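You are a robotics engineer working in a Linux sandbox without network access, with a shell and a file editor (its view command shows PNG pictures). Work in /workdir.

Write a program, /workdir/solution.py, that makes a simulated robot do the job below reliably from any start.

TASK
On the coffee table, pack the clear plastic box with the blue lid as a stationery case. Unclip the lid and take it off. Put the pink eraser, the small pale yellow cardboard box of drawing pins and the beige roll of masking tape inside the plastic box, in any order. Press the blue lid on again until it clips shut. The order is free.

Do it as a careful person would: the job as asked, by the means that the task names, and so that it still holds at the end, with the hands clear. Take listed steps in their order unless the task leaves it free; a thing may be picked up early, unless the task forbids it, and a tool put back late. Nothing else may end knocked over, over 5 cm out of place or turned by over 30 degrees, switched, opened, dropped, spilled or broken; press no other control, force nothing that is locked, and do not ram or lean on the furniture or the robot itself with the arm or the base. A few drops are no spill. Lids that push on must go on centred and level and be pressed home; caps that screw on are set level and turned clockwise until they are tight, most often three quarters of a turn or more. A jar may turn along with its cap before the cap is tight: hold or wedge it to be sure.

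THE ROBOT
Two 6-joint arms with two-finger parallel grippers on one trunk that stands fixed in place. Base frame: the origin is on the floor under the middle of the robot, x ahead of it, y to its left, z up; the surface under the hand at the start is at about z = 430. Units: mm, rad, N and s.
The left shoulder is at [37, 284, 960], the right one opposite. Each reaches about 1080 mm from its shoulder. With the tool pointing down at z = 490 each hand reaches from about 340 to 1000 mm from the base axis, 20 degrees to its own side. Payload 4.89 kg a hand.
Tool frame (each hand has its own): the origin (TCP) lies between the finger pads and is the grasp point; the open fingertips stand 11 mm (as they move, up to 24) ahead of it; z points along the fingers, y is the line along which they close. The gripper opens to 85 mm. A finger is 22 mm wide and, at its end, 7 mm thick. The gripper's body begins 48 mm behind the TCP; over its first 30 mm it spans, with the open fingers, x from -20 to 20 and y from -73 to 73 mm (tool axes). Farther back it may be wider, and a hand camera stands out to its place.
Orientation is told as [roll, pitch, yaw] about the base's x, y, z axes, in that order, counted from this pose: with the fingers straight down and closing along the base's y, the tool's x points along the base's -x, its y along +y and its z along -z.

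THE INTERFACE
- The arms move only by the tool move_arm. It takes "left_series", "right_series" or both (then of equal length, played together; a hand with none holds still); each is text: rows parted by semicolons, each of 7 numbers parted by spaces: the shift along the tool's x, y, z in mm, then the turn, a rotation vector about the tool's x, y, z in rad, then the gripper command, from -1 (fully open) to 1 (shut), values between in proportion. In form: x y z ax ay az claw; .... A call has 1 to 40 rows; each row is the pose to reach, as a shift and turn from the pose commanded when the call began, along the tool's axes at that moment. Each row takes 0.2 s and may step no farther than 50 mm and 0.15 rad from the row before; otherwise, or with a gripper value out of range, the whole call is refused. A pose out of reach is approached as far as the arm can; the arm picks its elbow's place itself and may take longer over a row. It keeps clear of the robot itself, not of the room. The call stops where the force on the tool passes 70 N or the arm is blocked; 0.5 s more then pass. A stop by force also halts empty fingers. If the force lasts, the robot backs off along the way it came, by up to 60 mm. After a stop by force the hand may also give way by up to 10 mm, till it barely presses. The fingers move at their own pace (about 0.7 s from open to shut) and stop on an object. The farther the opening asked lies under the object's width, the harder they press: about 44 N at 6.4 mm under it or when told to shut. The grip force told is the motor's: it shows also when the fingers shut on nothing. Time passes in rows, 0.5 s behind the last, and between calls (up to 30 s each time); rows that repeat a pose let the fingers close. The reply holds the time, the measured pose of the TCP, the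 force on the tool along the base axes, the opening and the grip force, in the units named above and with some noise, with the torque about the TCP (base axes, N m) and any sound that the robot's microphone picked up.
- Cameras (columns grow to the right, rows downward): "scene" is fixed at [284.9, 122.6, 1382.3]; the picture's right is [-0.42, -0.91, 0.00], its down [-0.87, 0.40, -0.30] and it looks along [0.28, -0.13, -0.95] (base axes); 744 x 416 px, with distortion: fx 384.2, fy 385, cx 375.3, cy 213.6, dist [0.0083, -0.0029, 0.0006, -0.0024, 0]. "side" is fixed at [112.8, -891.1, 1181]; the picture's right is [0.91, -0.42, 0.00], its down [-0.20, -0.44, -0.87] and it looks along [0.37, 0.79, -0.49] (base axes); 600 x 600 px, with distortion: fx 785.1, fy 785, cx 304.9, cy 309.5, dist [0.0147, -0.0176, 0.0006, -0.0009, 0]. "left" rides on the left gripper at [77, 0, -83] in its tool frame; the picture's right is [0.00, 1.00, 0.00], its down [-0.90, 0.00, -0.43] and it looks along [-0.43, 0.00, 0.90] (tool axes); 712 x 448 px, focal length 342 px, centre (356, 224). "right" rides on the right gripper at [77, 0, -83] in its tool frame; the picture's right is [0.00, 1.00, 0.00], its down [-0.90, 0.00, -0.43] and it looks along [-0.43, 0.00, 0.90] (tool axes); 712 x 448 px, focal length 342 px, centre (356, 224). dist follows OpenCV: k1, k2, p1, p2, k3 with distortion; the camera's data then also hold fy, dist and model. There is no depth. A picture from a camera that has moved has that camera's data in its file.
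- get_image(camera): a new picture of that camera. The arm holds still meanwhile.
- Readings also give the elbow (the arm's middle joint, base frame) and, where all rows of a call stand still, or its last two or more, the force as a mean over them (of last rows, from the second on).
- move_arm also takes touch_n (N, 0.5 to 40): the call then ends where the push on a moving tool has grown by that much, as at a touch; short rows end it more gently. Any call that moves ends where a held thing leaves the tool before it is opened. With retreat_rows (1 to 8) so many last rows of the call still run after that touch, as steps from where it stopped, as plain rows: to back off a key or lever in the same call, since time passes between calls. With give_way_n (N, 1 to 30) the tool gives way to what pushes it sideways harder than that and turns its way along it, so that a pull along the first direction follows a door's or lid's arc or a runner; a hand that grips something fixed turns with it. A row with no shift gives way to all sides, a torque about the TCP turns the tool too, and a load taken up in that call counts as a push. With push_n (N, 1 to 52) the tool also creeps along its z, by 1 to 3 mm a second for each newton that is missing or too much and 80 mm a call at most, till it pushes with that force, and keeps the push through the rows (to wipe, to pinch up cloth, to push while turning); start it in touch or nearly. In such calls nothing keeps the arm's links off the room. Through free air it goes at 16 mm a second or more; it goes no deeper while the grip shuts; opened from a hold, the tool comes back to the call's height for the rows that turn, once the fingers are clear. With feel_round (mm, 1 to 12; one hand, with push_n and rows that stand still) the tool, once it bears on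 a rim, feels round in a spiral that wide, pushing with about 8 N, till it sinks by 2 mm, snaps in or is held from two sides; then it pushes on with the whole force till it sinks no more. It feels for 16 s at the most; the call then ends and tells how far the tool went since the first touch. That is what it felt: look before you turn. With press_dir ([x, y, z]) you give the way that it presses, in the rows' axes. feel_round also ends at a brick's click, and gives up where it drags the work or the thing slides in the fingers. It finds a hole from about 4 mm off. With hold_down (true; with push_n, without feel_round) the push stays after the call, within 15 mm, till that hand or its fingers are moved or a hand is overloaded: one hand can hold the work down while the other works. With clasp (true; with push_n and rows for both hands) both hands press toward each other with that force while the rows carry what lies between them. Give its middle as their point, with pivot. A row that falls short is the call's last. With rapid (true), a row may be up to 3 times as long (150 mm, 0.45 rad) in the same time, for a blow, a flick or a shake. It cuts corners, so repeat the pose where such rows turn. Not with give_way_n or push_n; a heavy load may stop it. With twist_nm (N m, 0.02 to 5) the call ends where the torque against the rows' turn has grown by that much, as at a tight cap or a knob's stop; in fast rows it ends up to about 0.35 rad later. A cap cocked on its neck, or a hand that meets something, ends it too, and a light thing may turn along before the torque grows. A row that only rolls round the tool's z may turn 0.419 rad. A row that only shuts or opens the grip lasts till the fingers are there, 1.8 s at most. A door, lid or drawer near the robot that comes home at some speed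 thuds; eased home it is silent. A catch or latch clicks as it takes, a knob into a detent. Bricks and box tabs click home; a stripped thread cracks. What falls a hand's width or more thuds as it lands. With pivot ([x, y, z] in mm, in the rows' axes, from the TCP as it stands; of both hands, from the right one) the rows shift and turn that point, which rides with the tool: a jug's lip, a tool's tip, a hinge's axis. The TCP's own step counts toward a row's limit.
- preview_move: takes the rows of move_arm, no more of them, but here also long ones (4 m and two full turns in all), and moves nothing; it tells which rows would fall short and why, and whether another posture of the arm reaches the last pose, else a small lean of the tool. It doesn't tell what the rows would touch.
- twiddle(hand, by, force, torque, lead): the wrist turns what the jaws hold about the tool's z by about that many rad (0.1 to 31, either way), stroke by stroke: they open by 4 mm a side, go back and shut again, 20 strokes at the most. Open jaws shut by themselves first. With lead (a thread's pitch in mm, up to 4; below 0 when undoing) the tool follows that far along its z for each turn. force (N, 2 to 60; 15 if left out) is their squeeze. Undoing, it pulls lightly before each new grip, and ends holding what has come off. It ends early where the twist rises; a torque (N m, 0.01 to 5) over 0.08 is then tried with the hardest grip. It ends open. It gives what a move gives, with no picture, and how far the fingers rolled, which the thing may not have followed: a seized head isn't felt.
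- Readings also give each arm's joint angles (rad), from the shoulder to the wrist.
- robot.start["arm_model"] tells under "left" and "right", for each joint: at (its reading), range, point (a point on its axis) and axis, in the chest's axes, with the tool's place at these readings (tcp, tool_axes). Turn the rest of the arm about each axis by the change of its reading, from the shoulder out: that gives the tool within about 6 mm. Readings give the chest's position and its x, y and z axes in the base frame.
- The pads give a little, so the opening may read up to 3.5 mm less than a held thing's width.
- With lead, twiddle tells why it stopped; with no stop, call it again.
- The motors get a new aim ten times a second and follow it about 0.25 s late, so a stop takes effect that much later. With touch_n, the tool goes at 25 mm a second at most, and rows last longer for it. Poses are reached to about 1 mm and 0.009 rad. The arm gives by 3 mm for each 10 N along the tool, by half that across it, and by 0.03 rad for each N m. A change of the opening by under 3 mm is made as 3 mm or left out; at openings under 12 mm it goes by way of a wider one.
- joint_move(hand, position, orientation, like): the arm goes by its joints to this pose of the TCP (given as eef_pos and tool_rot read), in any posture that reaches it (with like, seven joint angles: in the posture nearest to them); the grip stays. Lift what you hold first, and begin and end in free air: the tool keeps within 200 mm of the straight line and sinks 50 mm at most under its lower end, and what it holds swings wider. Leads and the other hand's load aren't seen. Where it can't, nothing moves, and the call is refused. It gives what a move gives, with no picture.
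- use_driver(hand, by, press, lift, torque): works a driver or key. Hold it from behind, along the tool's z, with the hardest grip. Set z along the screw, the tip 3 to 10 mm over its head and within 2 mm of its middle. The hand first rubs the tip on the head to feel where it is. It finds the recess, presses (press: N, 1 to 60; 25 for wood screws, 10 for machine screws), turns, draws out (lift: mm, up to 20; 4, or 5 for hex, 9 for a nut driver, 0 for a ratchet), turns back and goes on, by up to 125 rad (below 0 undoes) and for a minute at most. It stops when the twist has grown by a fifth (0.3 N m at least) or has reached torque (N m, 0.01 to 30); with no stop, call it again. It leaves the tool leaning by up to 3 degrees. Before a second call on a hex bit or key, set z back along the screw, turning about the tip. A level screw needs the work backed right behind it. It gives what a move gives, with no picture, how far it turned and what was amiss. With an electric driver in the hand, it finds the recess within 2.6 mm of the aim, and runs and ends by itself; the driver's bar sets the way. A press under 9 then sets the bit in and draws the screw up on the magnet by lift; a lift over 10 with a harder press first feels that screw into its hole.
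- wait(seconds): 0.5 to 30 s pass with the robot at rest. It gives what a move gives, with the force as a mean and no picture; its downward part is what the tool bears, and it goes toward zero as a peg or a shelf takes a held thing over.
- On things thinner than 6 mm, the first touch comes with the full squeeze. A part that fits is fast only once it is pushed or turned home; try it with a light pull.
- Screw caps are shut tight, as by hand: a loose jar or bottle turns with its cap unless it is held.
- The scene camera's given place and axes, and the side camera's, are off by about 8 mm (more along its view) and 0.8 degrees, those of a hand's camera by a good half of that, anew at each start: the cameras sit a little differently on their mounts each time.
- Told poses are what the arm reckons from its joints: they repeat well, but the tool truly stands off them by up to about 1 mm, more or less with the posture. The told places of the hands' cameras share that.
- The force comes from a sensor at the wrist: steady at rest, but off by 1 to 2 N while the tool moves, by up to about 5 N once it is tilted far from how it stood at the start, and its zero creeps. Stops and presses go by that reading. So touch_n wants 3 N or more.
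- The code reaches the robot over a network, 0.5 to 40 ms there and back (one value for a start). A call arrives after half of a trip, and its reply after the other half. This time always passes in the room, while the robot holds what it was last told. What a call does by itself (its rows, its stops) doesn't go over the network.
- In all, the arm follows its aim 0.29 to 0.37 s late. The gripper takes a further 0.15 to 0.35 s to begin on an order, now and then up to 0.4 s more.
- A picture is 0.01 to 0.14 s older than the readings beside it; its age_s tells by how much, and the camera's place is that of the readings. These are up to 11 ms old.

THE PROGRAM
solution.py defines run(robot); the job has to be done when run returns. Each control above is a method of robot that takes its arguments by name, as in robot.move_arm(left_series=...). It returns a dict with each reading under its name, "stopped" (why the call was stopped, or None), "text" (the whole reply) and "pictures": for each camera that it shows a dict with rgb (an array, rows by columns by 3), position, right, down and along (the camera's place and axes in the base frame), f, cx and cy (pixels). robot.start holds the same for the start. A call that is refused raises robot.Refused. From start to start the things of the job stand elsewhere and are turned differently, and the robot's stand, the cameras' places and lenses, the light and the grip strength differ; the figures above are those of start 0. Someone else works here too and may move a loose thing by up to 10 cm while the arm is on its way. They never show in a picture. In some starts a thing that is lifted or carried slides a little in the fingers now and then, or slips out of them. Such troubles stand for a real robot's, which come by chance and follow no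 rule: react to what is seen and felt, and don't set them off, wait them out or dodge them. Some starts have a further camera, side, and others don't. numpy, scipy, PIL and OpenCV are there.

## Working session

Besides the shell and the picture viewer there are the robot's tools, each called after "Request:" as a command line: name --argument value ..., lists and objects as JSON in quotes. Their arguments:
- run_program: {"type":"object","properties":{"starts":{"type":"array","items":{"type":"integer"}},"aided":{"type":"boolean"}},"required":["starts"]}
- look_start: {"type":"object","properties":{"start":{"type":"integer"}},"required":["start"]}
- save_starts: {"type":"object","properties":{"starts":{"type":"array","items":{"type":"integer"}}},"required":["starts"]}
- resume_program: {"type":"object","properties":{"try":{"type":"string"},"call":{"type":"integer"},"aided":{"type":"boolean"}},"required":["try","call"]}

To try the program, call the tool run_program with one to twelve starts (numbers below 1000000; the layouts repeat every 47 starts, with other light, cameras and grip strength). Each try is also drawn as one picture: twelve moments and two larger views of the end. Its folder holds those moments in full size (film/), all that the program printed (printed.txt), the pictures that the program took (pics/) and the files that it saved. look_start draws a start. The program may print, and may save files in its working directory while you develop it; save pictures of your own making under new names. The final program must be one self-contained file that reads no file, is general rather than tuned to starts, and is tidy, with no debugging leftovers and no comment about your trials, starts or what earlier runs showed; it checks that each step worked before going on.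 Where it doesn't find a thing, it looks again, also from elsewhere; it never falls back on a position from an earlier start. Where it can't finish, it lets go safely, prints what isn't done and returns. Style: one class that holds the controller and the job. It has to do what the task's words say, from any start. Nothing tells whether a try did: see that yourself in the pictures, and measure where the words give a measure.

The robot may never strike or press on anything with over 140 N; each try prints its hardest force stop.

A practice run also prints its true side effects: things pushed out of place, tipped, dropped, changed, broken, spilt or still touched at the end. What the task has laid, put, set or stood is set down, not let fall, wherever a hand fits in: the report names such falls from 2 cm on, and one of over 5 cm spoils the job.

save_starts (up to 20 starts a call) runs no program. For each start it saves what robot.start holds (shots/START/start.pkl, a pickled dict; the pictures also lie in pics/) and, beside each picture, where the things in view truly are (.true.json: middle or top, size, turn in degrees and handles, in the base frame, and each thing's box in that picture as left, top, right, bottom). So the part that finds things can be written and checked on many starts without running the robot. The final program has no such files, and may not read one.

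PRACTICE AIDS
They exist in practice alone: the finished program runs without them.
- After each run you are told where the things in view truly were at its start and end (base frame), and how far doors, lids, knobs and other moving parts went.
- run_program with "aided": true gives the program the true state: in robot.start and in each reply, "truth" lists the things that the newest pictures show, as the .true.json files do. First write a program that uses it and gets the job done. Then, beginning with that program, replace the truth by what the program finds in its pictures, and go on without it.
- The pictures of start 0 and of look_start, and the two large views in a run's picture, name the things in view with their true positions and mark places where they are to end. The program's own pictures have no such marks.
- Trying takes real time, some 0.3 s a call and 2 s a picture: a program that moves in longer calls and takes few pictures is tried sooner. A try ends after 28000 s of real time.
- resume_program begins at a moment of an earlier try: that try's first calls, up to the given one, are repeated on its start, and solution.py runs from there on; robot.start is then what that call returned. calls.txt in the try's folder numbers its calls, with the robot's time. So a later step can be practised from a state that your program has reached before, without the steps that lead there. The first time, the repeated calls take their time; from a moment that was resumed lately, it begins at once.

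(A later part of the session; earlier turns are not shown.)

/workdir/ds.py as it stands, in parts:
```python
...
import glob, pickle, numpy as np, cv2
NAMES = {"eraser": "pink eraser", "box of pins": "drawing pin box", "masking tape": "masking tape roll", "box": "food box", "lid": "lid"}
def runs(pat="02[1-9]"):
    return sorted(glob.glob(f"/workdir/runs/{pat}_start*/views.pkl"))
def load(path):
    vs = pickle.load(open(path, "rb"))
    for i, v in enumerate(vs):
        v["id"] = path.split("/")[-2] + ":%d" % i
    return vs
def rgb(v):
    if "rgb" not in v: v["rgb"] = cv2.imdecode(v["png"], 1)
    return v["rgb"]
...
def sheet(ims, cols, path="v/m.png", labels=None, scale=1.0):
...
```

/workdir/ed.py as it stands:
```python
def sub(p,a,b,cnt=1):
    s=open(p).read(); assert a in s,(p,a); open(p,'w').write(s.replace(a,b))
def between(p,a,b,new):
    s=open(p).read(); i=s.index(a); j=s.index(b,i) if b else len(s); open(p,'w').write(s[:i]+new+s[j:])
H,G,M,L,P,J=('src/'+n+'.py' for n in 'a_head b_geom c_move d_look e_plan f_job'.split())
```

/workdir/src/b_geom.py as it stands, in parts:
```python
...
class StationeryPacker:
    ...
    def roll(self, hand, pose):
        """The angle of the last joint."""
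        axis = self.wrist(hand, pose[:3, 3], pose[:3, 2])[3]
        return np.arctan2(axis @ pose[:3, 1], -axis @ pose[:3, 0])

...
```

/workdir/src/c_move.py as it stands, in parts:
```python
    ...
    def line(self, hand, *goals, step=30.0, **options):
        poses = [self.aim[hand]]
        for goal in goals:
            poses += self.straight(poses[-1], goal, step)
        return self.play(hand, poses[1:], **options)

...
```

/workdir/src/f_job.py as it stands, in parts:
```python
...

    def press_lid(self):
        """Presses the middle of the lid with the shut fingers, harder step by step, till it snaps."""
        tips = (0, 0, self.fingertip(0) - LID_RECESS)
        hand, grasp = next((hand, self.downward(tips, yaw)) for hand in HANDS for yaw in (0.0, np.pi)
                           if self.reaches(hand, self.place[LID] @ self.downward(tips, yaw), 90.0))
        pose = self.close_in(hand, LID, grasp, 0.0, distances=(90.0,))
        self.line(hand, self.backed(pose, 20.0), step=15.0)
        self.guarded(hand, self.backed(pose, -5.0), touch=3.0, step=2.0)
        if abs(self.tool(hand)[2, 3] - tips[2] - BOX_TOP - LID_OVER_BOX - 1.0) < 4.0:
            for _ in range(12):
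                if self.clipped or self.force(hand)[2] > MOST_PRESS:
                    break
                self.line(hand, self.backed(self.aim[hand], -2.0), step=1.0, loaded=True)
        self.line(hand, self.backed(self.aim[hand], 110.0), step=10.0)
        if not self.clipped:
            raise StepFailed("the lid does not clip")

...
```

View /workdir/v/m.png

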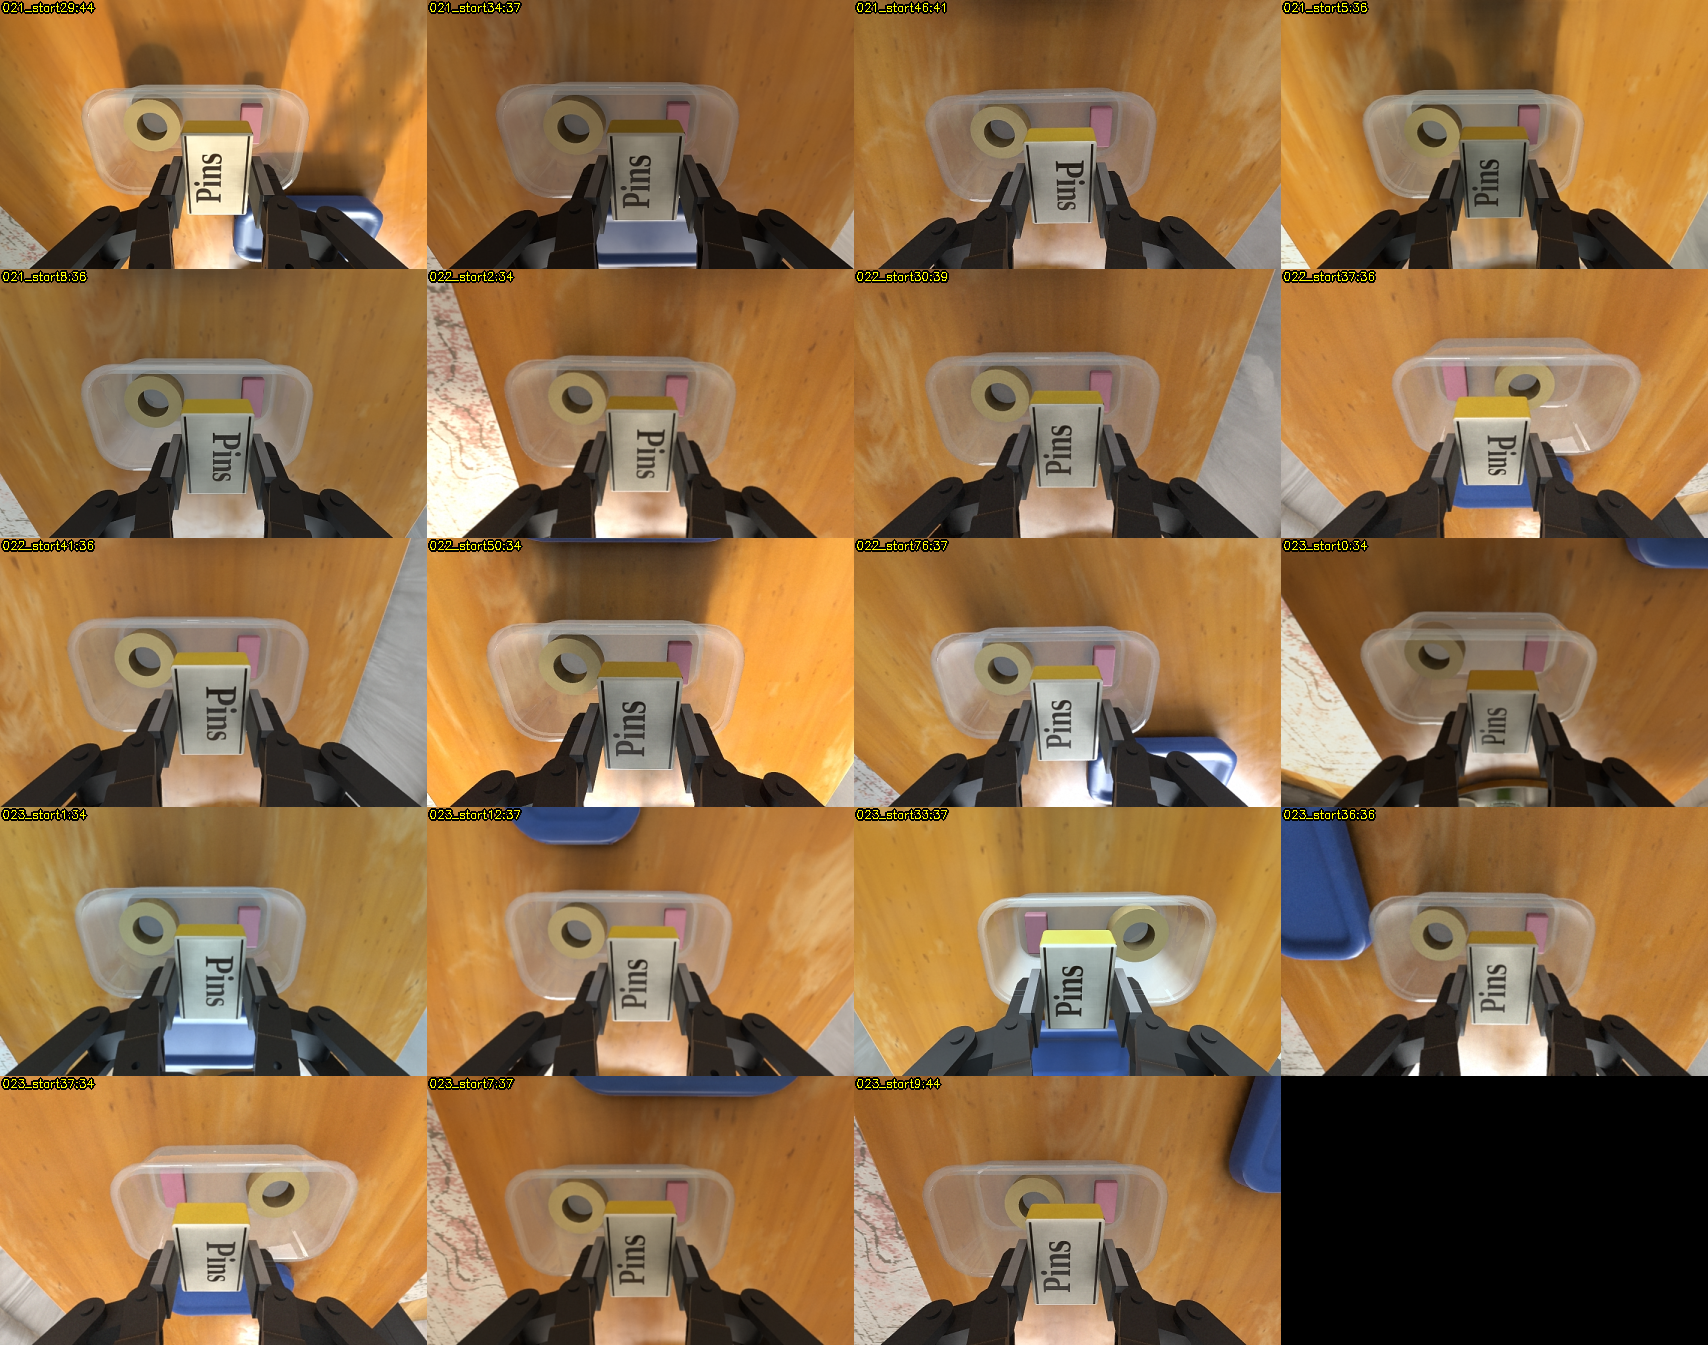

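```bash
cd /workdir && cp -r src src_v1 && mv src/f_job.py src/g_job.py && mv src/e_plan.py src/f_plan.py && mv src/d_look.py src/e_look.py && sed -i 's/\[a-f\]/[a-g]/' build.sh && sed -i "s/^H,G,M,L,P,J=.*/H,G,M,S,L,P,J=('src\/'+n+'.py' for n in 'a_head b_geom c_move d_see e_look f_plan g_job'.split())/" ed.py && cat dev/off.py && cat > dev/shape.py <<'EOF'
"""Fits the shapes of lid and box and the mounts, from logged views."""
import sys; sys.path.insert(0,'/workdir')
from ds import *
from scipy.optimize import least_squares
def pose(p=(0,0,0),t=(0,0,0)):
    m=np.eye(4); m[:3,:3]=cv2.Rodrigues(np.array(t,float))[0]; m[:3,3]=p; return m
def app(m,p): return np.asarray(p,float)@m[:3,:3].T+m[:3,3]
def proj(v,mount,P):
    l=app(np.linalg.inv(v["told"]@pose(mount[:3],mount[3:])),P); return l[:,:2]/l[:,2:]*v["f"]+(v["cx"],v["cy"])
def ring(a,b,r,z,n=9):
    t=np.linspace(0,np.pi/2,n); out=[]
    for k,(sx,sy) in enumerate(((1,1),(-1,1),(-1,-1),(1,-1))):
        out+=[(sx*(a-r)+r*np.cos(u+k*np.pi/2),sy*(b-r)+r*np.sin(u+k*np.pi/2),z) for u in t]
    return np.array(out)
def lid(s):
    a,b,r,f,h=s
    return np.vstack([ring(a-d,b-d,r-d,-z) for d,z in ((f,0),(f*.5,f*.134),(f*.134,f*.5),(0,f),(0,h))])
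def box(s):
    a,b,r,lip,a2,b2,r2,z2=s
    return np.vstack([ring(a,b,r,0),ring(a,b,r,-lip),ring(a2,b2,r2,-z2)])
def chroma(v):
    if "c" not in v:
        l=np.log(cv2.GaussianBlur(rgb(v).astype(np.float32),(0,0),0.7)+8); v["c"]=np.dstack([l[...,1]-l[...,0],l[...,2]-l[...,1]])
    return v["c"]
def samples(v,mount,model,place,n=160):
    px=proj(v,mount,app(place,model)); h=cv2.convexHull(px.astype(np.float32),returnPoints=False).ravel(); h2=np.roll(h,-1)
    d=px[h2]-px[h]; L=np.linalg.norm(d,axis=1); cum=np.concatenate([[0],np.cumsum(L)]); s=(np.arange(n)+.5)/n*cum[-1]
    k=np.searchsorted(cum,s)-1; w=(s-cum[k])/L[k]
    nrm=np.column_stack([d[k,1],-d[k,0]])/L[k,None]
    return h[k],h2[k],w,nrm
def find(v,mount,model,place,reach,wvec,thr,tab=True):
    i,j,w,nrm=samples(v,mount,model,place); P=model[i]+w[:,None]*(model[j]-model[i]); px=proj(v,mount,app(place,P))
    t=np.arange(-reach-2,reach+3); g=(px[:,None]+t[None,:,None]*nrm[:,None]).astype(np.float32)
    pr=cv2.remap(chroma(v)@np.float32(wvec),g,None,cv2.INTER_LINEAR,borderValue=np.nan)
    drop=pr[:,:-2]-pr[:,2:]; ok=~np.isnan(drop).any(1); drop=np.nan_to_num(drop)
    k=drop[:,1:-1].argmax(1)+1; r=np.arange(len(k)); a,b,c=drop[r,k-1],drop[r,k],drop[r,k+1]
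    off=t[k+1]+np.clip((a-c)/(2*(a-2*b+c)-1e-6),-1,1)
    ok&=(b>thr)&(px[:,1]<255+0*px[:,0])
    if tab: ok&=~((abs(P[:,1])<30)&(P[:,2]<-6))
    return i[ok],j[ok],w[ok],nrm[ok],(px+off[:,None]*nrm)[ok]
def res(v,mount,model,place,m):
    i,j,w,nrm,e=m; P=model[i]+w[:,None]*(model[j]-model[i]); return ((proj(v,mount,app(place,P))-e)*nrm).sum(1)
def tpose(v,n):
    t=v["truth"][n]; return pose((*t["centre"][:2],t["foot_top_z"][1]),(0,0,np.radians(t["yaw"])))
if __name__=="__main__":
  out={}
  for r in runs()[:int(sys.argv[1])]:
    vs=[v for v in load(r) if v["camera"] in("left","right") and "survey" in v["stack"] and v["time"]>1 and "lid" in v["truth"]]
    T=tpose(vs[0],"lid"); x=np.concatenate([[84,49,28,5,17],np.zeros(3),np.zeros(12)])
    def un(x): return lid(x[:5]),T@pose((x[5],x[6],0),(0,0,x[7])),{"left":x[8:14],"right":x[14:20]}
    for reach in (16,8,4,3):
        mo,pl,mt=un(x); ms=[find(v,mt[v["camera"]],mo,pl,reach,(1,1),0.25) for v in vs]
        def f(x):
            mo,pl,mt=un(x); return np.concatenate([res(v,mt[v["camera"]],mo,pl,m) for v,m in zip(vs,ms)]+[x[8:]/np.tile([4,4,4,.006,.006,.006],2)*1.0,(x[:5]-[84,49,28,5,17])/3])
        s=least_squares(f,x,loss="soft_l1",f_scale=0.5,x_scale="jac"); x=s.x
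    mo,pl,mt=un(x)
    print(vs[0]["id"],len(vs),"shape",x[:5].round(1),"dpos",x[5:7].round(1),np.degrees(x[7]).round(2),"L",x[8:11].round(1),np.degrees(x[11:14]).round(2),"R",x[14:17].round(1),np.degrees(x[17:20]).round(2),"med %.2f"%np.median(abs(s.fun)))
    print("     per view",[round(float(np.median(abs(res(v,mt[v["camera"]],mo,pl,m)))),2) if len(m[0]) else None for v,m in zip(vs,ms)])
EOF
time python dev/shape.py 12
```

```text
import sys,pickle,numpy as np
sys.path.insert(0,'/workdir')
import glob
exec(''.join(open(f).read() for f in sorted(glob.glob('/workdir/src/[a-f]*.py')))+open('/workdir/dev/log.py').read()+open('/workdir/dev/aid.py').read())
from lay import truth,start
np.set_printoptions(precision=1,suppress=True,linewidth=200)
def job(s,cls=None):
    class R: start=start(s%47)
    j=(cls or Aided)(R); j.truth=truth(s%47); j.tray=j.find_tray([])
    j.put(BOX,j.table)
    for n in (TAPE,ERASER,PINS): j.put(n,j.true_pose(n))
    return j
021_start1:5 13 shape [85.  49.4 30.5  4.6 20.7] dpos [-0.3  0.1] 0.05 L [-2.7 -6.4 -0.5] [-0.02  0.6   0.28] R [ 5.8  5.3 -3. ] [ 0.01 -0.81 -0.32] med 0.48
     per view [0.5, 0.38, 0.34, 0.67, 0.71, 0.31, None, 1.86, None, 0.64, 0.15, 0.15, None]
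021_start29:5 13 shape [84.5 48.9 30.   1.1 15.5] dpos [0.1 0.5] 0.21 L [-1.6  2.3 -4.8] [-0.16 -0.07 -0.08] R [ 1.6 -1.  -1.6] [-0.03 -0.06 -0.51] med 0.27
     per view [0.26, 0.34, 0.16, 0.41, 0.22, 0.22, 0.21, 0.2, 0.3, 0.42, 0.23, 0.42, None]
021_start34:5 13 shape [84.7 48.9 30.1 -1.  13.5] dpos [0.2 0.8] -0.08 L [-3.   1.3 10.5] [-0.4   0.43  0.37] R [-3.5  5.5  1.3] [-0.13  0.47  0.16] med 0.21
     per view [0.16, 0.23, 0.13, 0.42, 0.34, 0.24, 0.21, 0.11, None, 0.23, 0.31, None, None]Traceback (most recent call last):
  File "/workdir/dev/shape.py", line 49, in <module>
    T=tpose(vs[0],"lid"); x=np.concatenate([[84,49,28,5,17],np.zeros(3),np.zeros(12)])
            ~~^^^
IndexError: list index out of range

real	0m3.814s
user	0m6.294s
sys	0m0.184s
```

```bash
cd /workdir && cat > dev/shape2.py <<'EOF'
import sys; sys.path.insert(0,'/workdir'); sys.path.insert(0,'/workdir/dev')
from shape import *
import pickle
data=[]
for r in runs():
    al=load(r)
    vs=[v for v in al if v["camera"] in("left","right") and v["time"]>1 and "lid" in v["truth"] and v["clipped"] and not v["packed"] and not v["load"] and v["truth"]["lid"]==al[5]["truth"].get("lid")]
    if len(vs)>5: data.append(vs)
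def fit(vs,shape,free=False):
    T=tpose(vs[0],"lid"); x=np.zeros(15)
    def un(x): return T@pose((x[0],x[1],0),(0,0,x[2])),{"left":x[3:9],"right":x[9:15]}
    mo=lid(shape)
    for reach in (24,12,6,3,3):
        pl,mt=un(x); ms=[find(v,mt[v["camera"]],mo,pl,reach,(1,1),0.25) for v in vs]
        def f(x):
            pl,mt=un(x); return np.concatenate([res(v,mt[v["camera"]],mo,pl,m) for v,m in zip(vs,ms)]+[x[3:]/np.tile([4,4,4,.006,.006,.006],2)])
        s=least_squares(f,x,loss="soft_l1",f_scale=0.5,x_scale="jac",max_nfev=8); x=s.x
    return x,ms,un
shape=np.array([84.7,49,30,3,16.])
for it in range(3):
    fits=[fit(vs,shape) for vs in data[:14]]
    X=np.concatenate([shape]+[f[0] for f in fits])
    def F(X):
        mo=lid(X[:5]); out=[]
        for k,(vs,(x,ms,un)) in enumerate(zip(data,fits)):
            x=X[5+15*k:20+15*k]; pl,mt=un(x)
            out+=[res(v,mt[v["camera"]],mo,pl,m) for v,m in zip(vs,ms)]+[x[3:]/np.tile([4,4,4,.006,.006,.006],2)]
        return np.concatenate(out)
    n=[sum(len(m[0]) for m in f[1])+12 for f in fits]; S=np.zeros((sum(n),len(X)),bool); S[:,:5]=1; o=0
    for k,m in enumerate(n): S[o:o+m,5+15*k:20+15*k]=1; o+=m
    s=least_squares(F,X,loss="soft_l1",f_scale=0.5,x_scale="jac",jac_sparsity=S,max_nfev=15); shape=s.x[:5]; print(shape.round(2),np.median(abs(s.fun)))
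mounts={}
for vs in data:
    x,ms,un=fit(vs,shape); pl,mt=un(x); mo=lid(shape); mounts[vs[0]["id"].split(":")[0]]=mt
    print(vs[0]["id"],x[:2].round(1),np.degrees(x[2]).round(2),"L",x[3:6].round(1),np.degrees(x[6:9]).round(2),"R",x[9:12].round(1),np.degrees(x[12:]).round(2), " ".join("%.1f"%np.median(abs(res(v,mt[v["camera"]],mo,pl,m))) if len(m[0])>10 else "-" for v,m in zip(vs,ms)))
pickle.dump(mounts,open("/workdir/dev/mounts.pkl","wb"))
EOF
time python dev/shape2.py
```

```text
[84.84 49.17 30.21  4.49 16.53] 0.31361676271819217
[84.85 49.17 30.22  4.52 16.52] 0.3094797556459382
[84.85 49.17 30.22  4.52 16.53] 0.3086788207294221
021_start1:5 [-0.4  0.1] -0.03 L [-1.6 -4.2  0.6] [0.62 0.35 0.35] R [ 3.5  5.1 -2.6] [-0.04 -0.31  0.01] 0.3 0.7 0.3 0.6 0.7 0.5 - 0.3 - 0.3 0.1 0.7 - 0.4 0.5
021_start29:5 [-0.   0.5] 0.06 L [-1.9  1.6 -3.1] [-0.11 -0.01 -0.01] R [ 1.9 -3.3 -0.3] [-0.38 -0.15 -0.4 ] 0.2 0.3 0.2 0.5 0.2 0.4 0.3 0.3 0.3 - 0.3 0.8 - 0.3 0.2 0.4
021_start34:5 [0.1 0.7] -0.08 L [-2.4 -0.3 13.9] [-0.38  0.3   0.33] R [-3.3  2.8  4.4] [-0.34  0.45  0.15] 0.2 0.1 0.3 0.5 0.6 0.3 0.3 0.2 - 0.2 0.3 - - 0.3 0.6 0.2 0.4
021_start46:5 [-1.1  0.1] -0.02 L [ 5.2 -1.4 -0.8] [ 0.09 -0.48  0.59] R [4.3 0.1 3.7] [-0.59  0.07 -0.32] 0.1 0.2 0.2 0.2 0.1 0.1 - 0.1 0.3 0.2 0.2 - - 0.1 0.1 0.3
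021_start5:5 [0.5 0.8] 0.03 L [ 5.9 -2.2  2.3] [-0.63 -0.09 -0.84] R [-0.3 -0.5 -7.9] [-0.14  0.28  0.22] 0.3 0.6 0.7 0.7 0.5 0.5 0.3 0.2 0.4 0.8 0.1 - - 0.2 0.7
021_start8:5 [0.2 0.1] 0.02 L [ 0.  -6.6  2.6] [-0.19 -0.09  0.15] R [-2.2 -3.8 -1.8] [-0.51  0.15  0.18] 0.3 0.1 0.2 0.2 0.3 0.2 0.1 0.1 0.2 0.2 0.1 - - 0.2 0.1
022_start1:5 [-0.3  0.2] -0.24 L [-0.9 -4.1  0.5] [0.6  0.16 0.43] R [ 3.4  4.3 -2.7] [-0.24 -0.37  0.25] 0.3 0.5 0.4 0.5 0.6 0.5 - 0.4 - 0.1 0.1 1.3 - 0.2 0.6
022_start2:5 [0.4 0.3] 0.19 L [-1.6 -3.  10.9] [ 0.11 -0.45  0.24] R [-0.9 -0.6 -2.2] [ 0.16  0.25 -0.64] 0.5 0.6 0.7 0.3 0.2 0.8 0.6 0.3 0.4 - 0.3 - - 0.3 0.3
022_start30:5 [ 0.6 -0. ] 0.12 L [0.9 1.3 0.2] [-0.55 -0.11 -0.07] R [ 0.1 -2.6  5. ] [ 0.13 -0.1  -0.09] 0.7 1.9 1.0 0.7 0.4 1.0 0.4 0.2 0.3 - 0.8 - - 0.3 0.3
022_start33:5 [-0.  -0.5] -0.01 L [-2.8  2.8  9.8] [0.13 0.22 1.15] R [-4.3 -2.1  2.1] [-0.64 -0.36  0.42] 0.4 0.2 0.2 0.2 0.2 0.5 0.8 0.3 0.2 0.2 0.2 - - 0.2 0.5 0.4 0.3
022_start37:5 [0.4 0.2] 0.05 L [ 3.4 -3.2 -4.7] [ 0.13  0.16 -0.73] R [ 1.8 -0.5  1.5] [ 0.31 -0.03  0.23] 0.4 0.7 0.7 0.2 0.3 0.5 0.2 0.5 0.4 0.2 0.5 0.2 - 0.4 0.2
022_start41:5 [ 0.1 -0.2] 0.04 L [2.5 7.4 5.9] [-0.21 -0.21  0.26] R [ 2.5  4.8 -3.2] [-0.17  0.06  0.03] 0.2 0.7 0.3 0.2 0.2 0.4 0.8 0.2 - - 0.1 0.3 - 0.2 0.2 0.3 0.3
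022_start50:5 [ 0.4 -0.4] 0.0 L [-3.6 -0.2 -3.4] [-0.18  0.21  0.17] R [ 0.8 -1.3 12.4] [-0.42  0.02 -0.47] 0.3 0.9 0.3 0.4 0.3 0.5 0.4 0.4 0.4 0.5 0.3 0.3 - 0.2 0.6
022_start76:5 [0.5 0.2] -0.0 L [ 0.8 -0.1 -1.8] [0.32 0.09 0.6 ] R [-2.7  0.4 -3. ] [-0.6  -0.19  0.05] 0.2 0.3 0.4 0.4 0.2 0.3 0.3 0.4 0.3 - 0.3 0.4 - 0.3 0.3 0.3
022_start9:5 [1.  0.4] 0.03 L [-5.5 -3.6  5.5] [-0.09  0.58  0.17] R [1.2 0.6 6.2] [-0.15 -0.12  0.07] 0.7 0.3 0.6 0.3 0.2 0.1 - 0.2 - 0.3 0.6 0.1 - 0.3 0.2 0.2 0.2 0.2 0.2
023_start0:5 [-0.6  0.1] 0.16 L [ 2.9  5.  -4.3] [ 0.57 -0.32 -0.01] R [-4.5 -3.9 -4.5] [-0.02 -0.06 -0.4 ] 0.8 0.6 1.0 0.2 0.7 1.1 0.3 0.6 0.6 0.4 0.4 - - 0.5 0.7 0.7 0.3
023_start1:5 [-0.3  0.1] 0.01 L [-1.8 -3.   0.6] [0.86 0.42 0.3 ] R [ 3.5  4.9 -2.7] [-0.09 -0.34  0.04] 0.4 0.6 0.4 0.5 0.7 0.6 - 0.3 - 0.3 0.2 0.6 - 0.2 0.5
023_start12:5 [-0.6  0.4] -0.14 L [-0.9  2.6  4.3] [ 0.13  0.34 -0.16] R [-2.4  0.4 -4.5] [-0.43  0.3  -0.17] 0.3 0.4 0.4 0.2 0.6 0.1 0.3 0.6 0.5 - 0.2 0.2 - 0.2 0.2 0.2
023_start33:5 [ 0.1 -0.5] 0.0 L [-2.5  3.2  9.9] [0.24 0.13 1.13] R [-4.3 -1.4  2.3] [-0.5  -0.34  0.4 ] 0.4 0.4 0.2 0.5 0.2 0.5 0.5 0.3 0.2 0.2 0.1 - - 0.2 0.6 0.9 0.3
023_start36:5 [-0.8  0.7] 0.01 L [-4.2  4.1 11. ] [ 0.3   1.83 -0.15] R [-3.8  0.1 -5. ] [-0.28 -0.02 -0.13] 0.4 0.3 0.2 0.5 - 0.4 0.2 0.2 0.3 - - 0.4 0.8 - 0.3
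023_start37:5 [0.3 0.2] 0.19 L [ 3.3 -2.5 -4.6] [ 0.3   0.22 -0.82] R [ 2.1 -1.2  1.6] [ 0.15 -0.09  0.14] 0.4 0.5 0.6 0.4 0.4 0.5 0.2 0.4 0.2 0.6 0.4 - - 0.2 0.2
023_start46:5 [-1.1  0.1] 0.05 L [ 5.3 -1.4 -0.8] [ 0.08 -0.49  0.56] R [5.3 0.1 4. ] [-0.63 -0.14 -0.47] 0.2 0.4 0.3 0.2 0.1 0.2 - 0.1 0.2 0.1 0.1 - - 0.2 0.2 0.3
023_start7:5 [-1.   0.9] -0.06 L [ 1.2  0.2 -1.6] [ 0.35 -0.12  0.04] R [ 1.6 -0.2 -2.2] [-0.24  0.32  0.17] 0.9 0.4 0.3 0.7 0.3 0.6 0.5 0.2 0.3 - 0.3 0.3 - 0.2 0.3 0.3 0.4
023_start9:5 [1.  0.3] -0.0 L [-5.6 -2.8  5.5] [0.05 0.6  0.23] R [ 2.1 -0.9  5.9] [-0.55 -0.28 -0.  ] 0.7 0.2 0.6 0.4 0.4 0.3 - 0.3 - 0.3 0.3 0.3 - 0.4 0.6
real	0m37.221s
user	1m2.375s
sys	0m2.082s
```

```bash
cd /workdir && cat > dev/shape3.py <<'EOF'
import sys; sys.path.insert(0,'/workdir'); sys.path.insert(0,'/workdir/dev')
from shape import *
import pickle
mounts=pickle.load(open("/workdir/dev/mounts.pkl","rb")); mo=lid([84.85,49.17,30.2,4.5,16.5])
ims=[]
for id in sys.argv[1:]:
    v=get(id); mt=mounts[id.split(":")[0]][v["camera"]]; pl=tpose(v,"lid")
    i,j,w,nrm=samples(v,mt,mo,pl,120); P=mo[i]+w[:,None]*(mo[j]-mo[i]); px=proj(v,mt,app(pl,P))
    im=cv2.resize(v["rgb"],None,fx=2,fy=2,interpolation=cv2.INTER_CUBIC)
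    for p in px: cv2.circle(im,tuple(np.int32((p+.5)*2*8-4)),8,(0,255,0),-1,16,3)
    c=np.clip(px.mean(0)*2,(420,300),(1424-420,896-300)).astype(int)
    ims.append(im[c[1]-300:c[1]+300,c[0]-420:c[0]+420])
sheet(ims,2)
EOF
python dev/shape3.py 022_start30:6 023_start0:7 023_start7:19 023_start0:10
```

```text
(no output)
```

View /workdir/v/m.png

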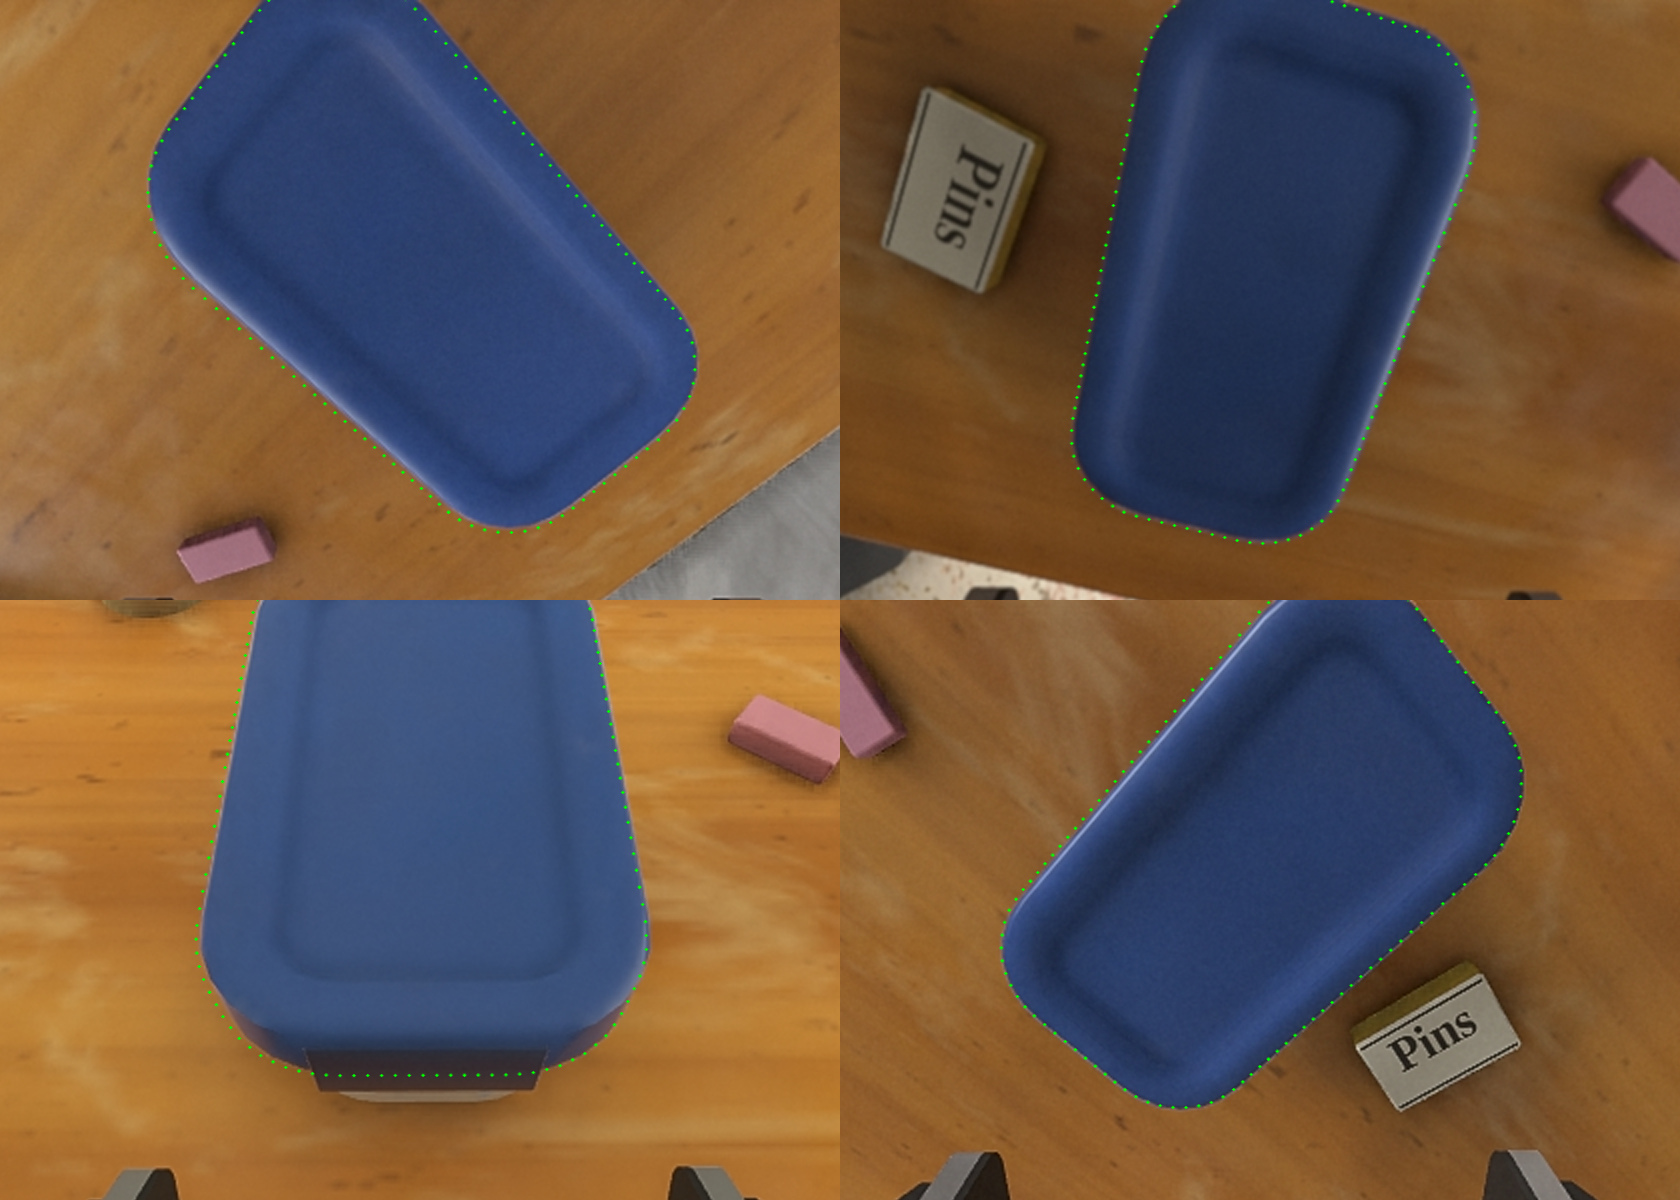

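```bash
cd /workdir && cat > dev/colstat.py <<'EOF'
import sys; sys.path.insert(0,'/workdir'); sys.path.insert(0,'/workdir/dev')
from shape import *
import pickle, collections
mounts=pickle.load(open("/workdir/dev/mounts.pkl","rb"))
a=np.linspace(0,2*np.pi,16,endpoint=False); g=np.array([(x,y) for x in np.linspace(-1,1,5) for y in np.linspace(-1,1,5)])
IN={"pink eraser":np.c_[g*(15,6),0*g[:,0]],"drawing pin box":np.c_[g*(24,12),0*g[:,0]],"masking tape roll":np.c_[19.5*np.cos(a),19.5*np.sin(a),0*a],"lid":np.c_[g*(70,38),0*g[:,0]],"food box":ring(78,42,24,0)}
S=collections.defaultdict(list)
for r in runs():
    name=r.split("/")[-2]
    if name not in mounts: continue
    for v in load(r):
        if v["camera"] not in("left","right") or v["load"]: continue
        c=chroma(v); im=rgb(v).astype(float); mt=mounts[name][v["camera"]]
        w=(c[...,0]<-0.2)&(c[...,1]<-0.45)&(im[...,0]>70)
        if w.mean()<0.1: continue
        wood=np.median(c[w],0); wl=np.median(im[...,1][w])
        for n,P in IN.items():
            if n not in v["truth"] or v["truth"][n]["tilt"]>3 or (n=="food box" and v["clipped"]): continue
            inb=n!="food box" and n!="lid" and v["truth"][n]["foot_top_z"][0]>432
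            if inb and (v["clipped"] or "press_lid" in v["stack"] or ("lid" in v["truth"] and v["truth"]["lid"]["foot_top_z"][1]>490)): continue
            px=np.round(proj(v,mt,app(tpose(v,n),P))).astype(int)
            if px.min()<3 or px[:,0].max()>708 or px[:,1].max()>265: continue
            cc=np.median(c[px[:,1],px[:,0]],0); l=np.median(im[px[:,1],px[:,0],1])
            S[n+(" in" if inb else "")].append((*cc,*(cc-wood),np.log(l/wl),*wood)); S["id "+n+(" in" if inb else "")].append(v["id"])
np.set_printoptions(precision=2,suppress=True,linewidth=200)
for n,x in S.items():
    if n.startswith("id"): continue
    x=np.array(x); print(n,len(x)); print(np.percentile(x,[0,2,50,98,100],axis=0).T.reshape(7,5)[:5].ravel().reshape(5,5))
print("wood",np.percentile(np.array(S["lid"])[:,5:],[0,2,50,98,100],axis=0).T)
im=np.full((900,900,3),255,np.uint8); cols={"pink eraser":(255,0,255),"drawing pin box":(0,0,0),"masking tape roll":(0,160,0),"lid":(0,0,255),"food box":(0,200,200)}
ims=[]
for o in (0,2):
    im=np.full((800,800,3),255,np.uint8)
    f=lambda p:(int(400+300*(p[0]-(0.4 if o else 0))),int(400-300*(p[1]-(0.8 if o else 0))))
    for k in np.arange(-2,2.5,.5): cv2.line(im,f((k,-2)),f((k,3)),(220,220,220)); cv2.line(im,f((-2,k)),f((3,k)),(220,220,220))
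    for n,x in S.items():
        if n.startswith("id"): continue
        for p in x:
            cv2.circle(im,f(p[o:o+2]),2,cols[n.replace(" in","")] if n.endswith(" in") else cols[n],1 if n.endswith(" in") else -1)
            if o==0: cv2.circle(im,f(p[5:7]),1,(200,120,0),-1)
    ims.append(im)
sheet(ims,2)
EOF
python dev/colstat.py
```

```text
pink eraser 210
[[-0.41 -0.4  -0.35 -0.21  0.26]
 [-0.01 -0.01  0.09  0.18  0.42]
 [-0.01 -0.    0.03  0.1   0.62]
 [ 0.66  0.68  0.75  0.85  1.01]
 [-0.42 -0.13  0.13  0.33  0.36]]
drawing pin box 160
[[-0.08 -0.07 -0.02  0.09  0.1 ]
 [-0.19 -0.16 -0.08  0.    0.02]
 [ 0.29  0.32  0.35  0.37  0.41]
 [ 0.5   0.51  0.58  0.71  0.74]
 [ 0.11  0.15  0.56  0.71  0.73]]
lid 225
[[ 0.17  0.23  0.32  0.45  0.46]
 [ 0.37  0.38  0.49  0.56  0.57]
 [ 0.56  0.61  0.69  0.72  0.74]
 [ 0.97  1.05  1.13  1.26  1.28]
 [-1.02 -0.87 -0.41 -0.23 -0.11]]
masking tape roll 175
[[-0.16 -0.16 -0.1   0.02  0.02]
 [-0.45 -0.44 -0.33 -0.23 -0.23]
 [ 0.24  0.25  0.27  0.29  0.33]
 [ 0.21  0.24  0.32  0.42  0.44]
 [-0.37 -0.32  0.37  0.48  0.51]]
masking tape roll in 75
[[-0.16 -0.16 -0.11  0.01  0.05]
 [-0.46 -0.44 -0.34 -0.23 -0.04]
 [ 0.23  0.24  0.27  0.29  0.34]
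 [ 0.28  0.28  0.33  0.45  0.65]
 [-0.13 -0.09  0.25  0.38  0.43]]
food box 47
[[-0.21 -0.21 -0.14  0.37  0.39]
 [-0.25 -0.24 -0.12  0.53  0.55]
 [ 0.17  0.18  0.23  0.71  0.72]
 [ 0.48  0.49  0.56  1.19  1.19]
 [-0.52 -0.43  0.18  0.57  0.61]]
pink eraser in 66
[[-0.42 -0.41 -0.35 -0.15 -0.06]
 [-0.04 -0.02  0.07  0.15  0.16]
 [-0.   -0.    0.02  0.18  0.24]
 [ 0.66  0.66  0.75  0.9   0.9 ]
 [-0.56 -0.44  0.03  0.16  0.17]]
drawing pin box in 34
[[-0.08 -0.08 -0.04  0.08  0.1 ]
 [-0.16 -0.16 -0.11 -0.02 -0.01]
 [ 0.33  0.33  0.35  0.38  0.38]
 [ 0.54  0.54  0.58  0.72  0.72]
 [-0.1  -0.08  0.48  0.59  0.6 ]]
wood [[-0.44 -0.43 -0.37 -0.24 -0.24]
 [-0.81 -0.79 -0.66 -0.53 -0.52]]
```

View /workdir/v/m.png

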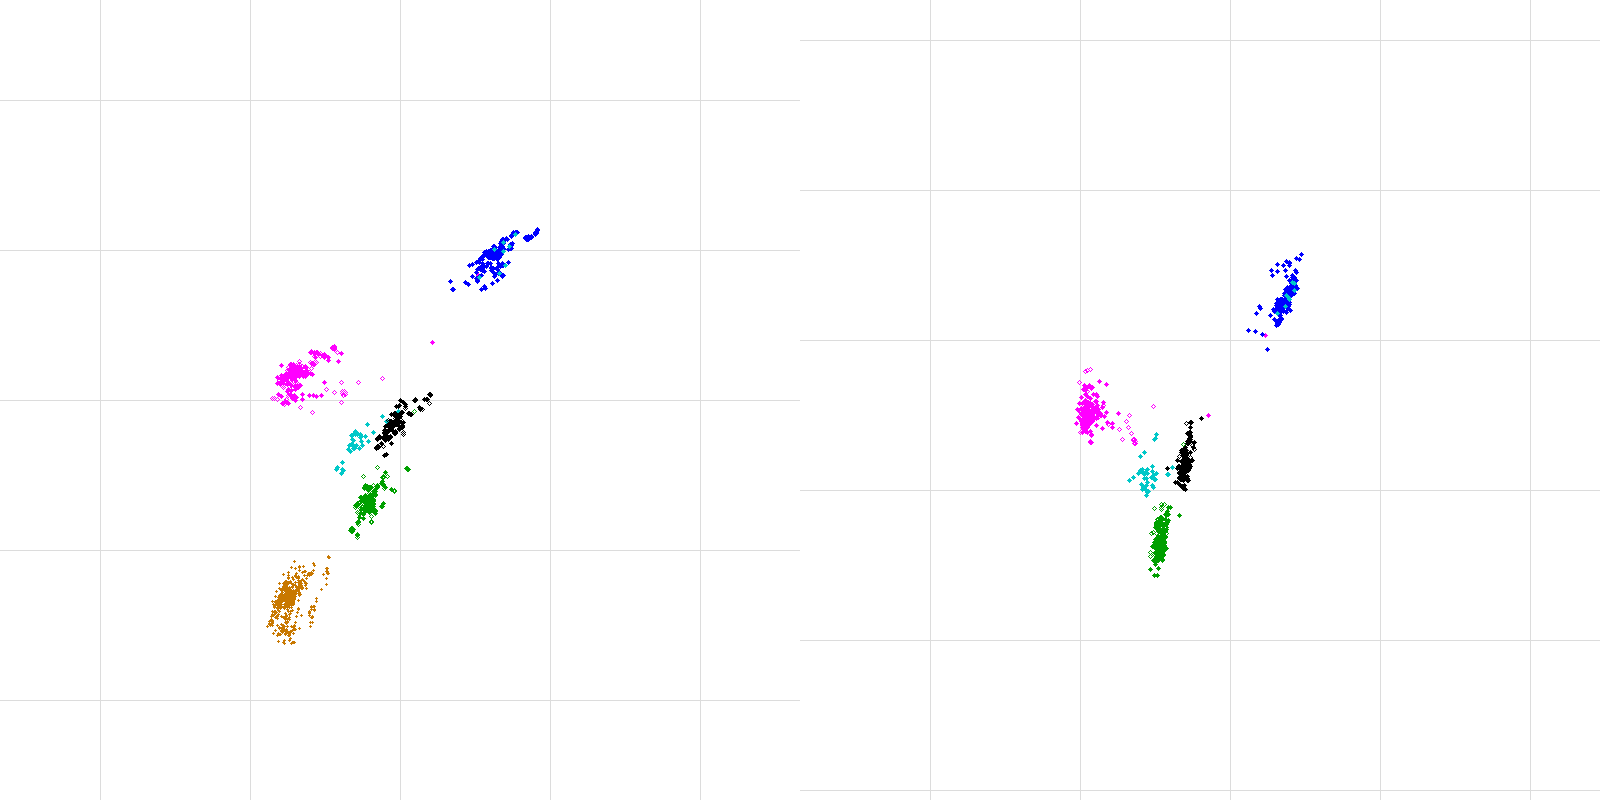

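```bash
cd /workdir && cat > dev/shape4.py <<'EOF'
"""Box shape from views of the open box."""
import sys; sys.path.insert(0,'/workdir'); sys.path.insert(0,'/workdir/dev')
from shape import *
import pickle
mounts=pickle.load(open("/workdir/dev/mounts.pkl","rb"))
vs=[]
for r in runs():
    n=r.split("/")[-2]
    if n in mounts:
        for v in load(r):
            if v["camera"] in("left","right") and not v["clipped"] and "food box" in v["truth"] and v["load"]!="lid" and "shut_box" not in v["stack"] and "press_lid" not in v["stack"]:
                v["m"]=mounts[n][v["camera"]]; px=proj(v,v["m"],[v["truth"]["food box"]["centre"]])[0]
                if 60<px[0]<650 and 30<px[1]<250: vs.append(v)
vs=vs[::2]; print(len(vs))
shape=np.array([81,45,26,3,72,36,18,59.]); X=np.zeros((len(vs),3))
for reach in (7,5,3,3):
    pl=lambda v,x: tpose(v,"food box")@pose((x[0],x[1],0),(0,0,x[2]))
    ms=[find(v,v["m"],box(shape),pl(v,x),reach,(1,1),0.12,False) for v,x in zip(vs,X)]
    def F(z):
        mo=box(z[:8]); return np.concatenate([np.r_[res(v,v["m"],mo,pl(v,x),m),x/(.3,.3,.004)] for v,m,x in zip(vs,ms,z[8:].reshape(-1,3))]+[(z[:8]-shape)*2])
    n=[len(m[0])+3 for m in ms]; S=np.zeros((sum(n)+8,8+X.size),bool); S[:,:8]=1; o=0
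    for k,m in enumerate(n): S[o:o+m,8+3*k:11+3*k]=1; o+=m
    s=least_squares(F,np.r_[shape,X.ravel()],loss="cauchy",f_scale=0.7,x_scale="jac",jac_sparsity=S,max_nfev=12); shape=s.x[:8]; X=s.x[8:].reshape(-1,3)
    print(shape.round(1),np.median(abs(s.fun)).round(2),X.std(0).round(3))
ims=[]
for k in (3,10,21,30,41,50):
    v=vs[k]; mo=box(shape); p=pl(v,X[k]); px=proj(v,v["m"],app(p,mo[:36])); px2=proj(v,v["m"],app(p,mo[72:]))
    im=cv2.resize(rgb(v),None,fx=1.5,fy=1.5,interpolation=cv2.INTER_CUBIC)
    for q in px: cv2.circle(im,tuple(np.int32((q+.5)*1.5*8-4)),8,(0,255,0),-1,16,3)
    for q in px2: cv2.circle(im,tuple(np.int32((q+.5)*1.5*8-4)),8,(0,0,255),-1,16,3)
    c=np.clip(px.mean(0)*1.5,(290,200),(1068-290,672-200)).astype(int); ims.append(im[c[1]-200:c[1]+200,c[0]-290:c[0]+290])
sheet(ims,3)
EOF
python dev/shape4.py
```

```text
74
[80.1 45.  25.5  4.5 71.8 36.1 22.9 58.7] 0.26 [0.721 0.815 0.005]
[80.1 44.9 25.4  4.2 71.8 36.1 22.6 58.1] 0.21 [0.755 0.919 0.006]
[80.1 44.8 25.4  4.1 71.7 36.1 22.6 57.8] 0.19 [0.771 0.976 0.006]
[80.1 44.8 25.5  4.1 71.7 36.1 22.6 57.6] 0.18 [0.788 1.031 0.005]
```

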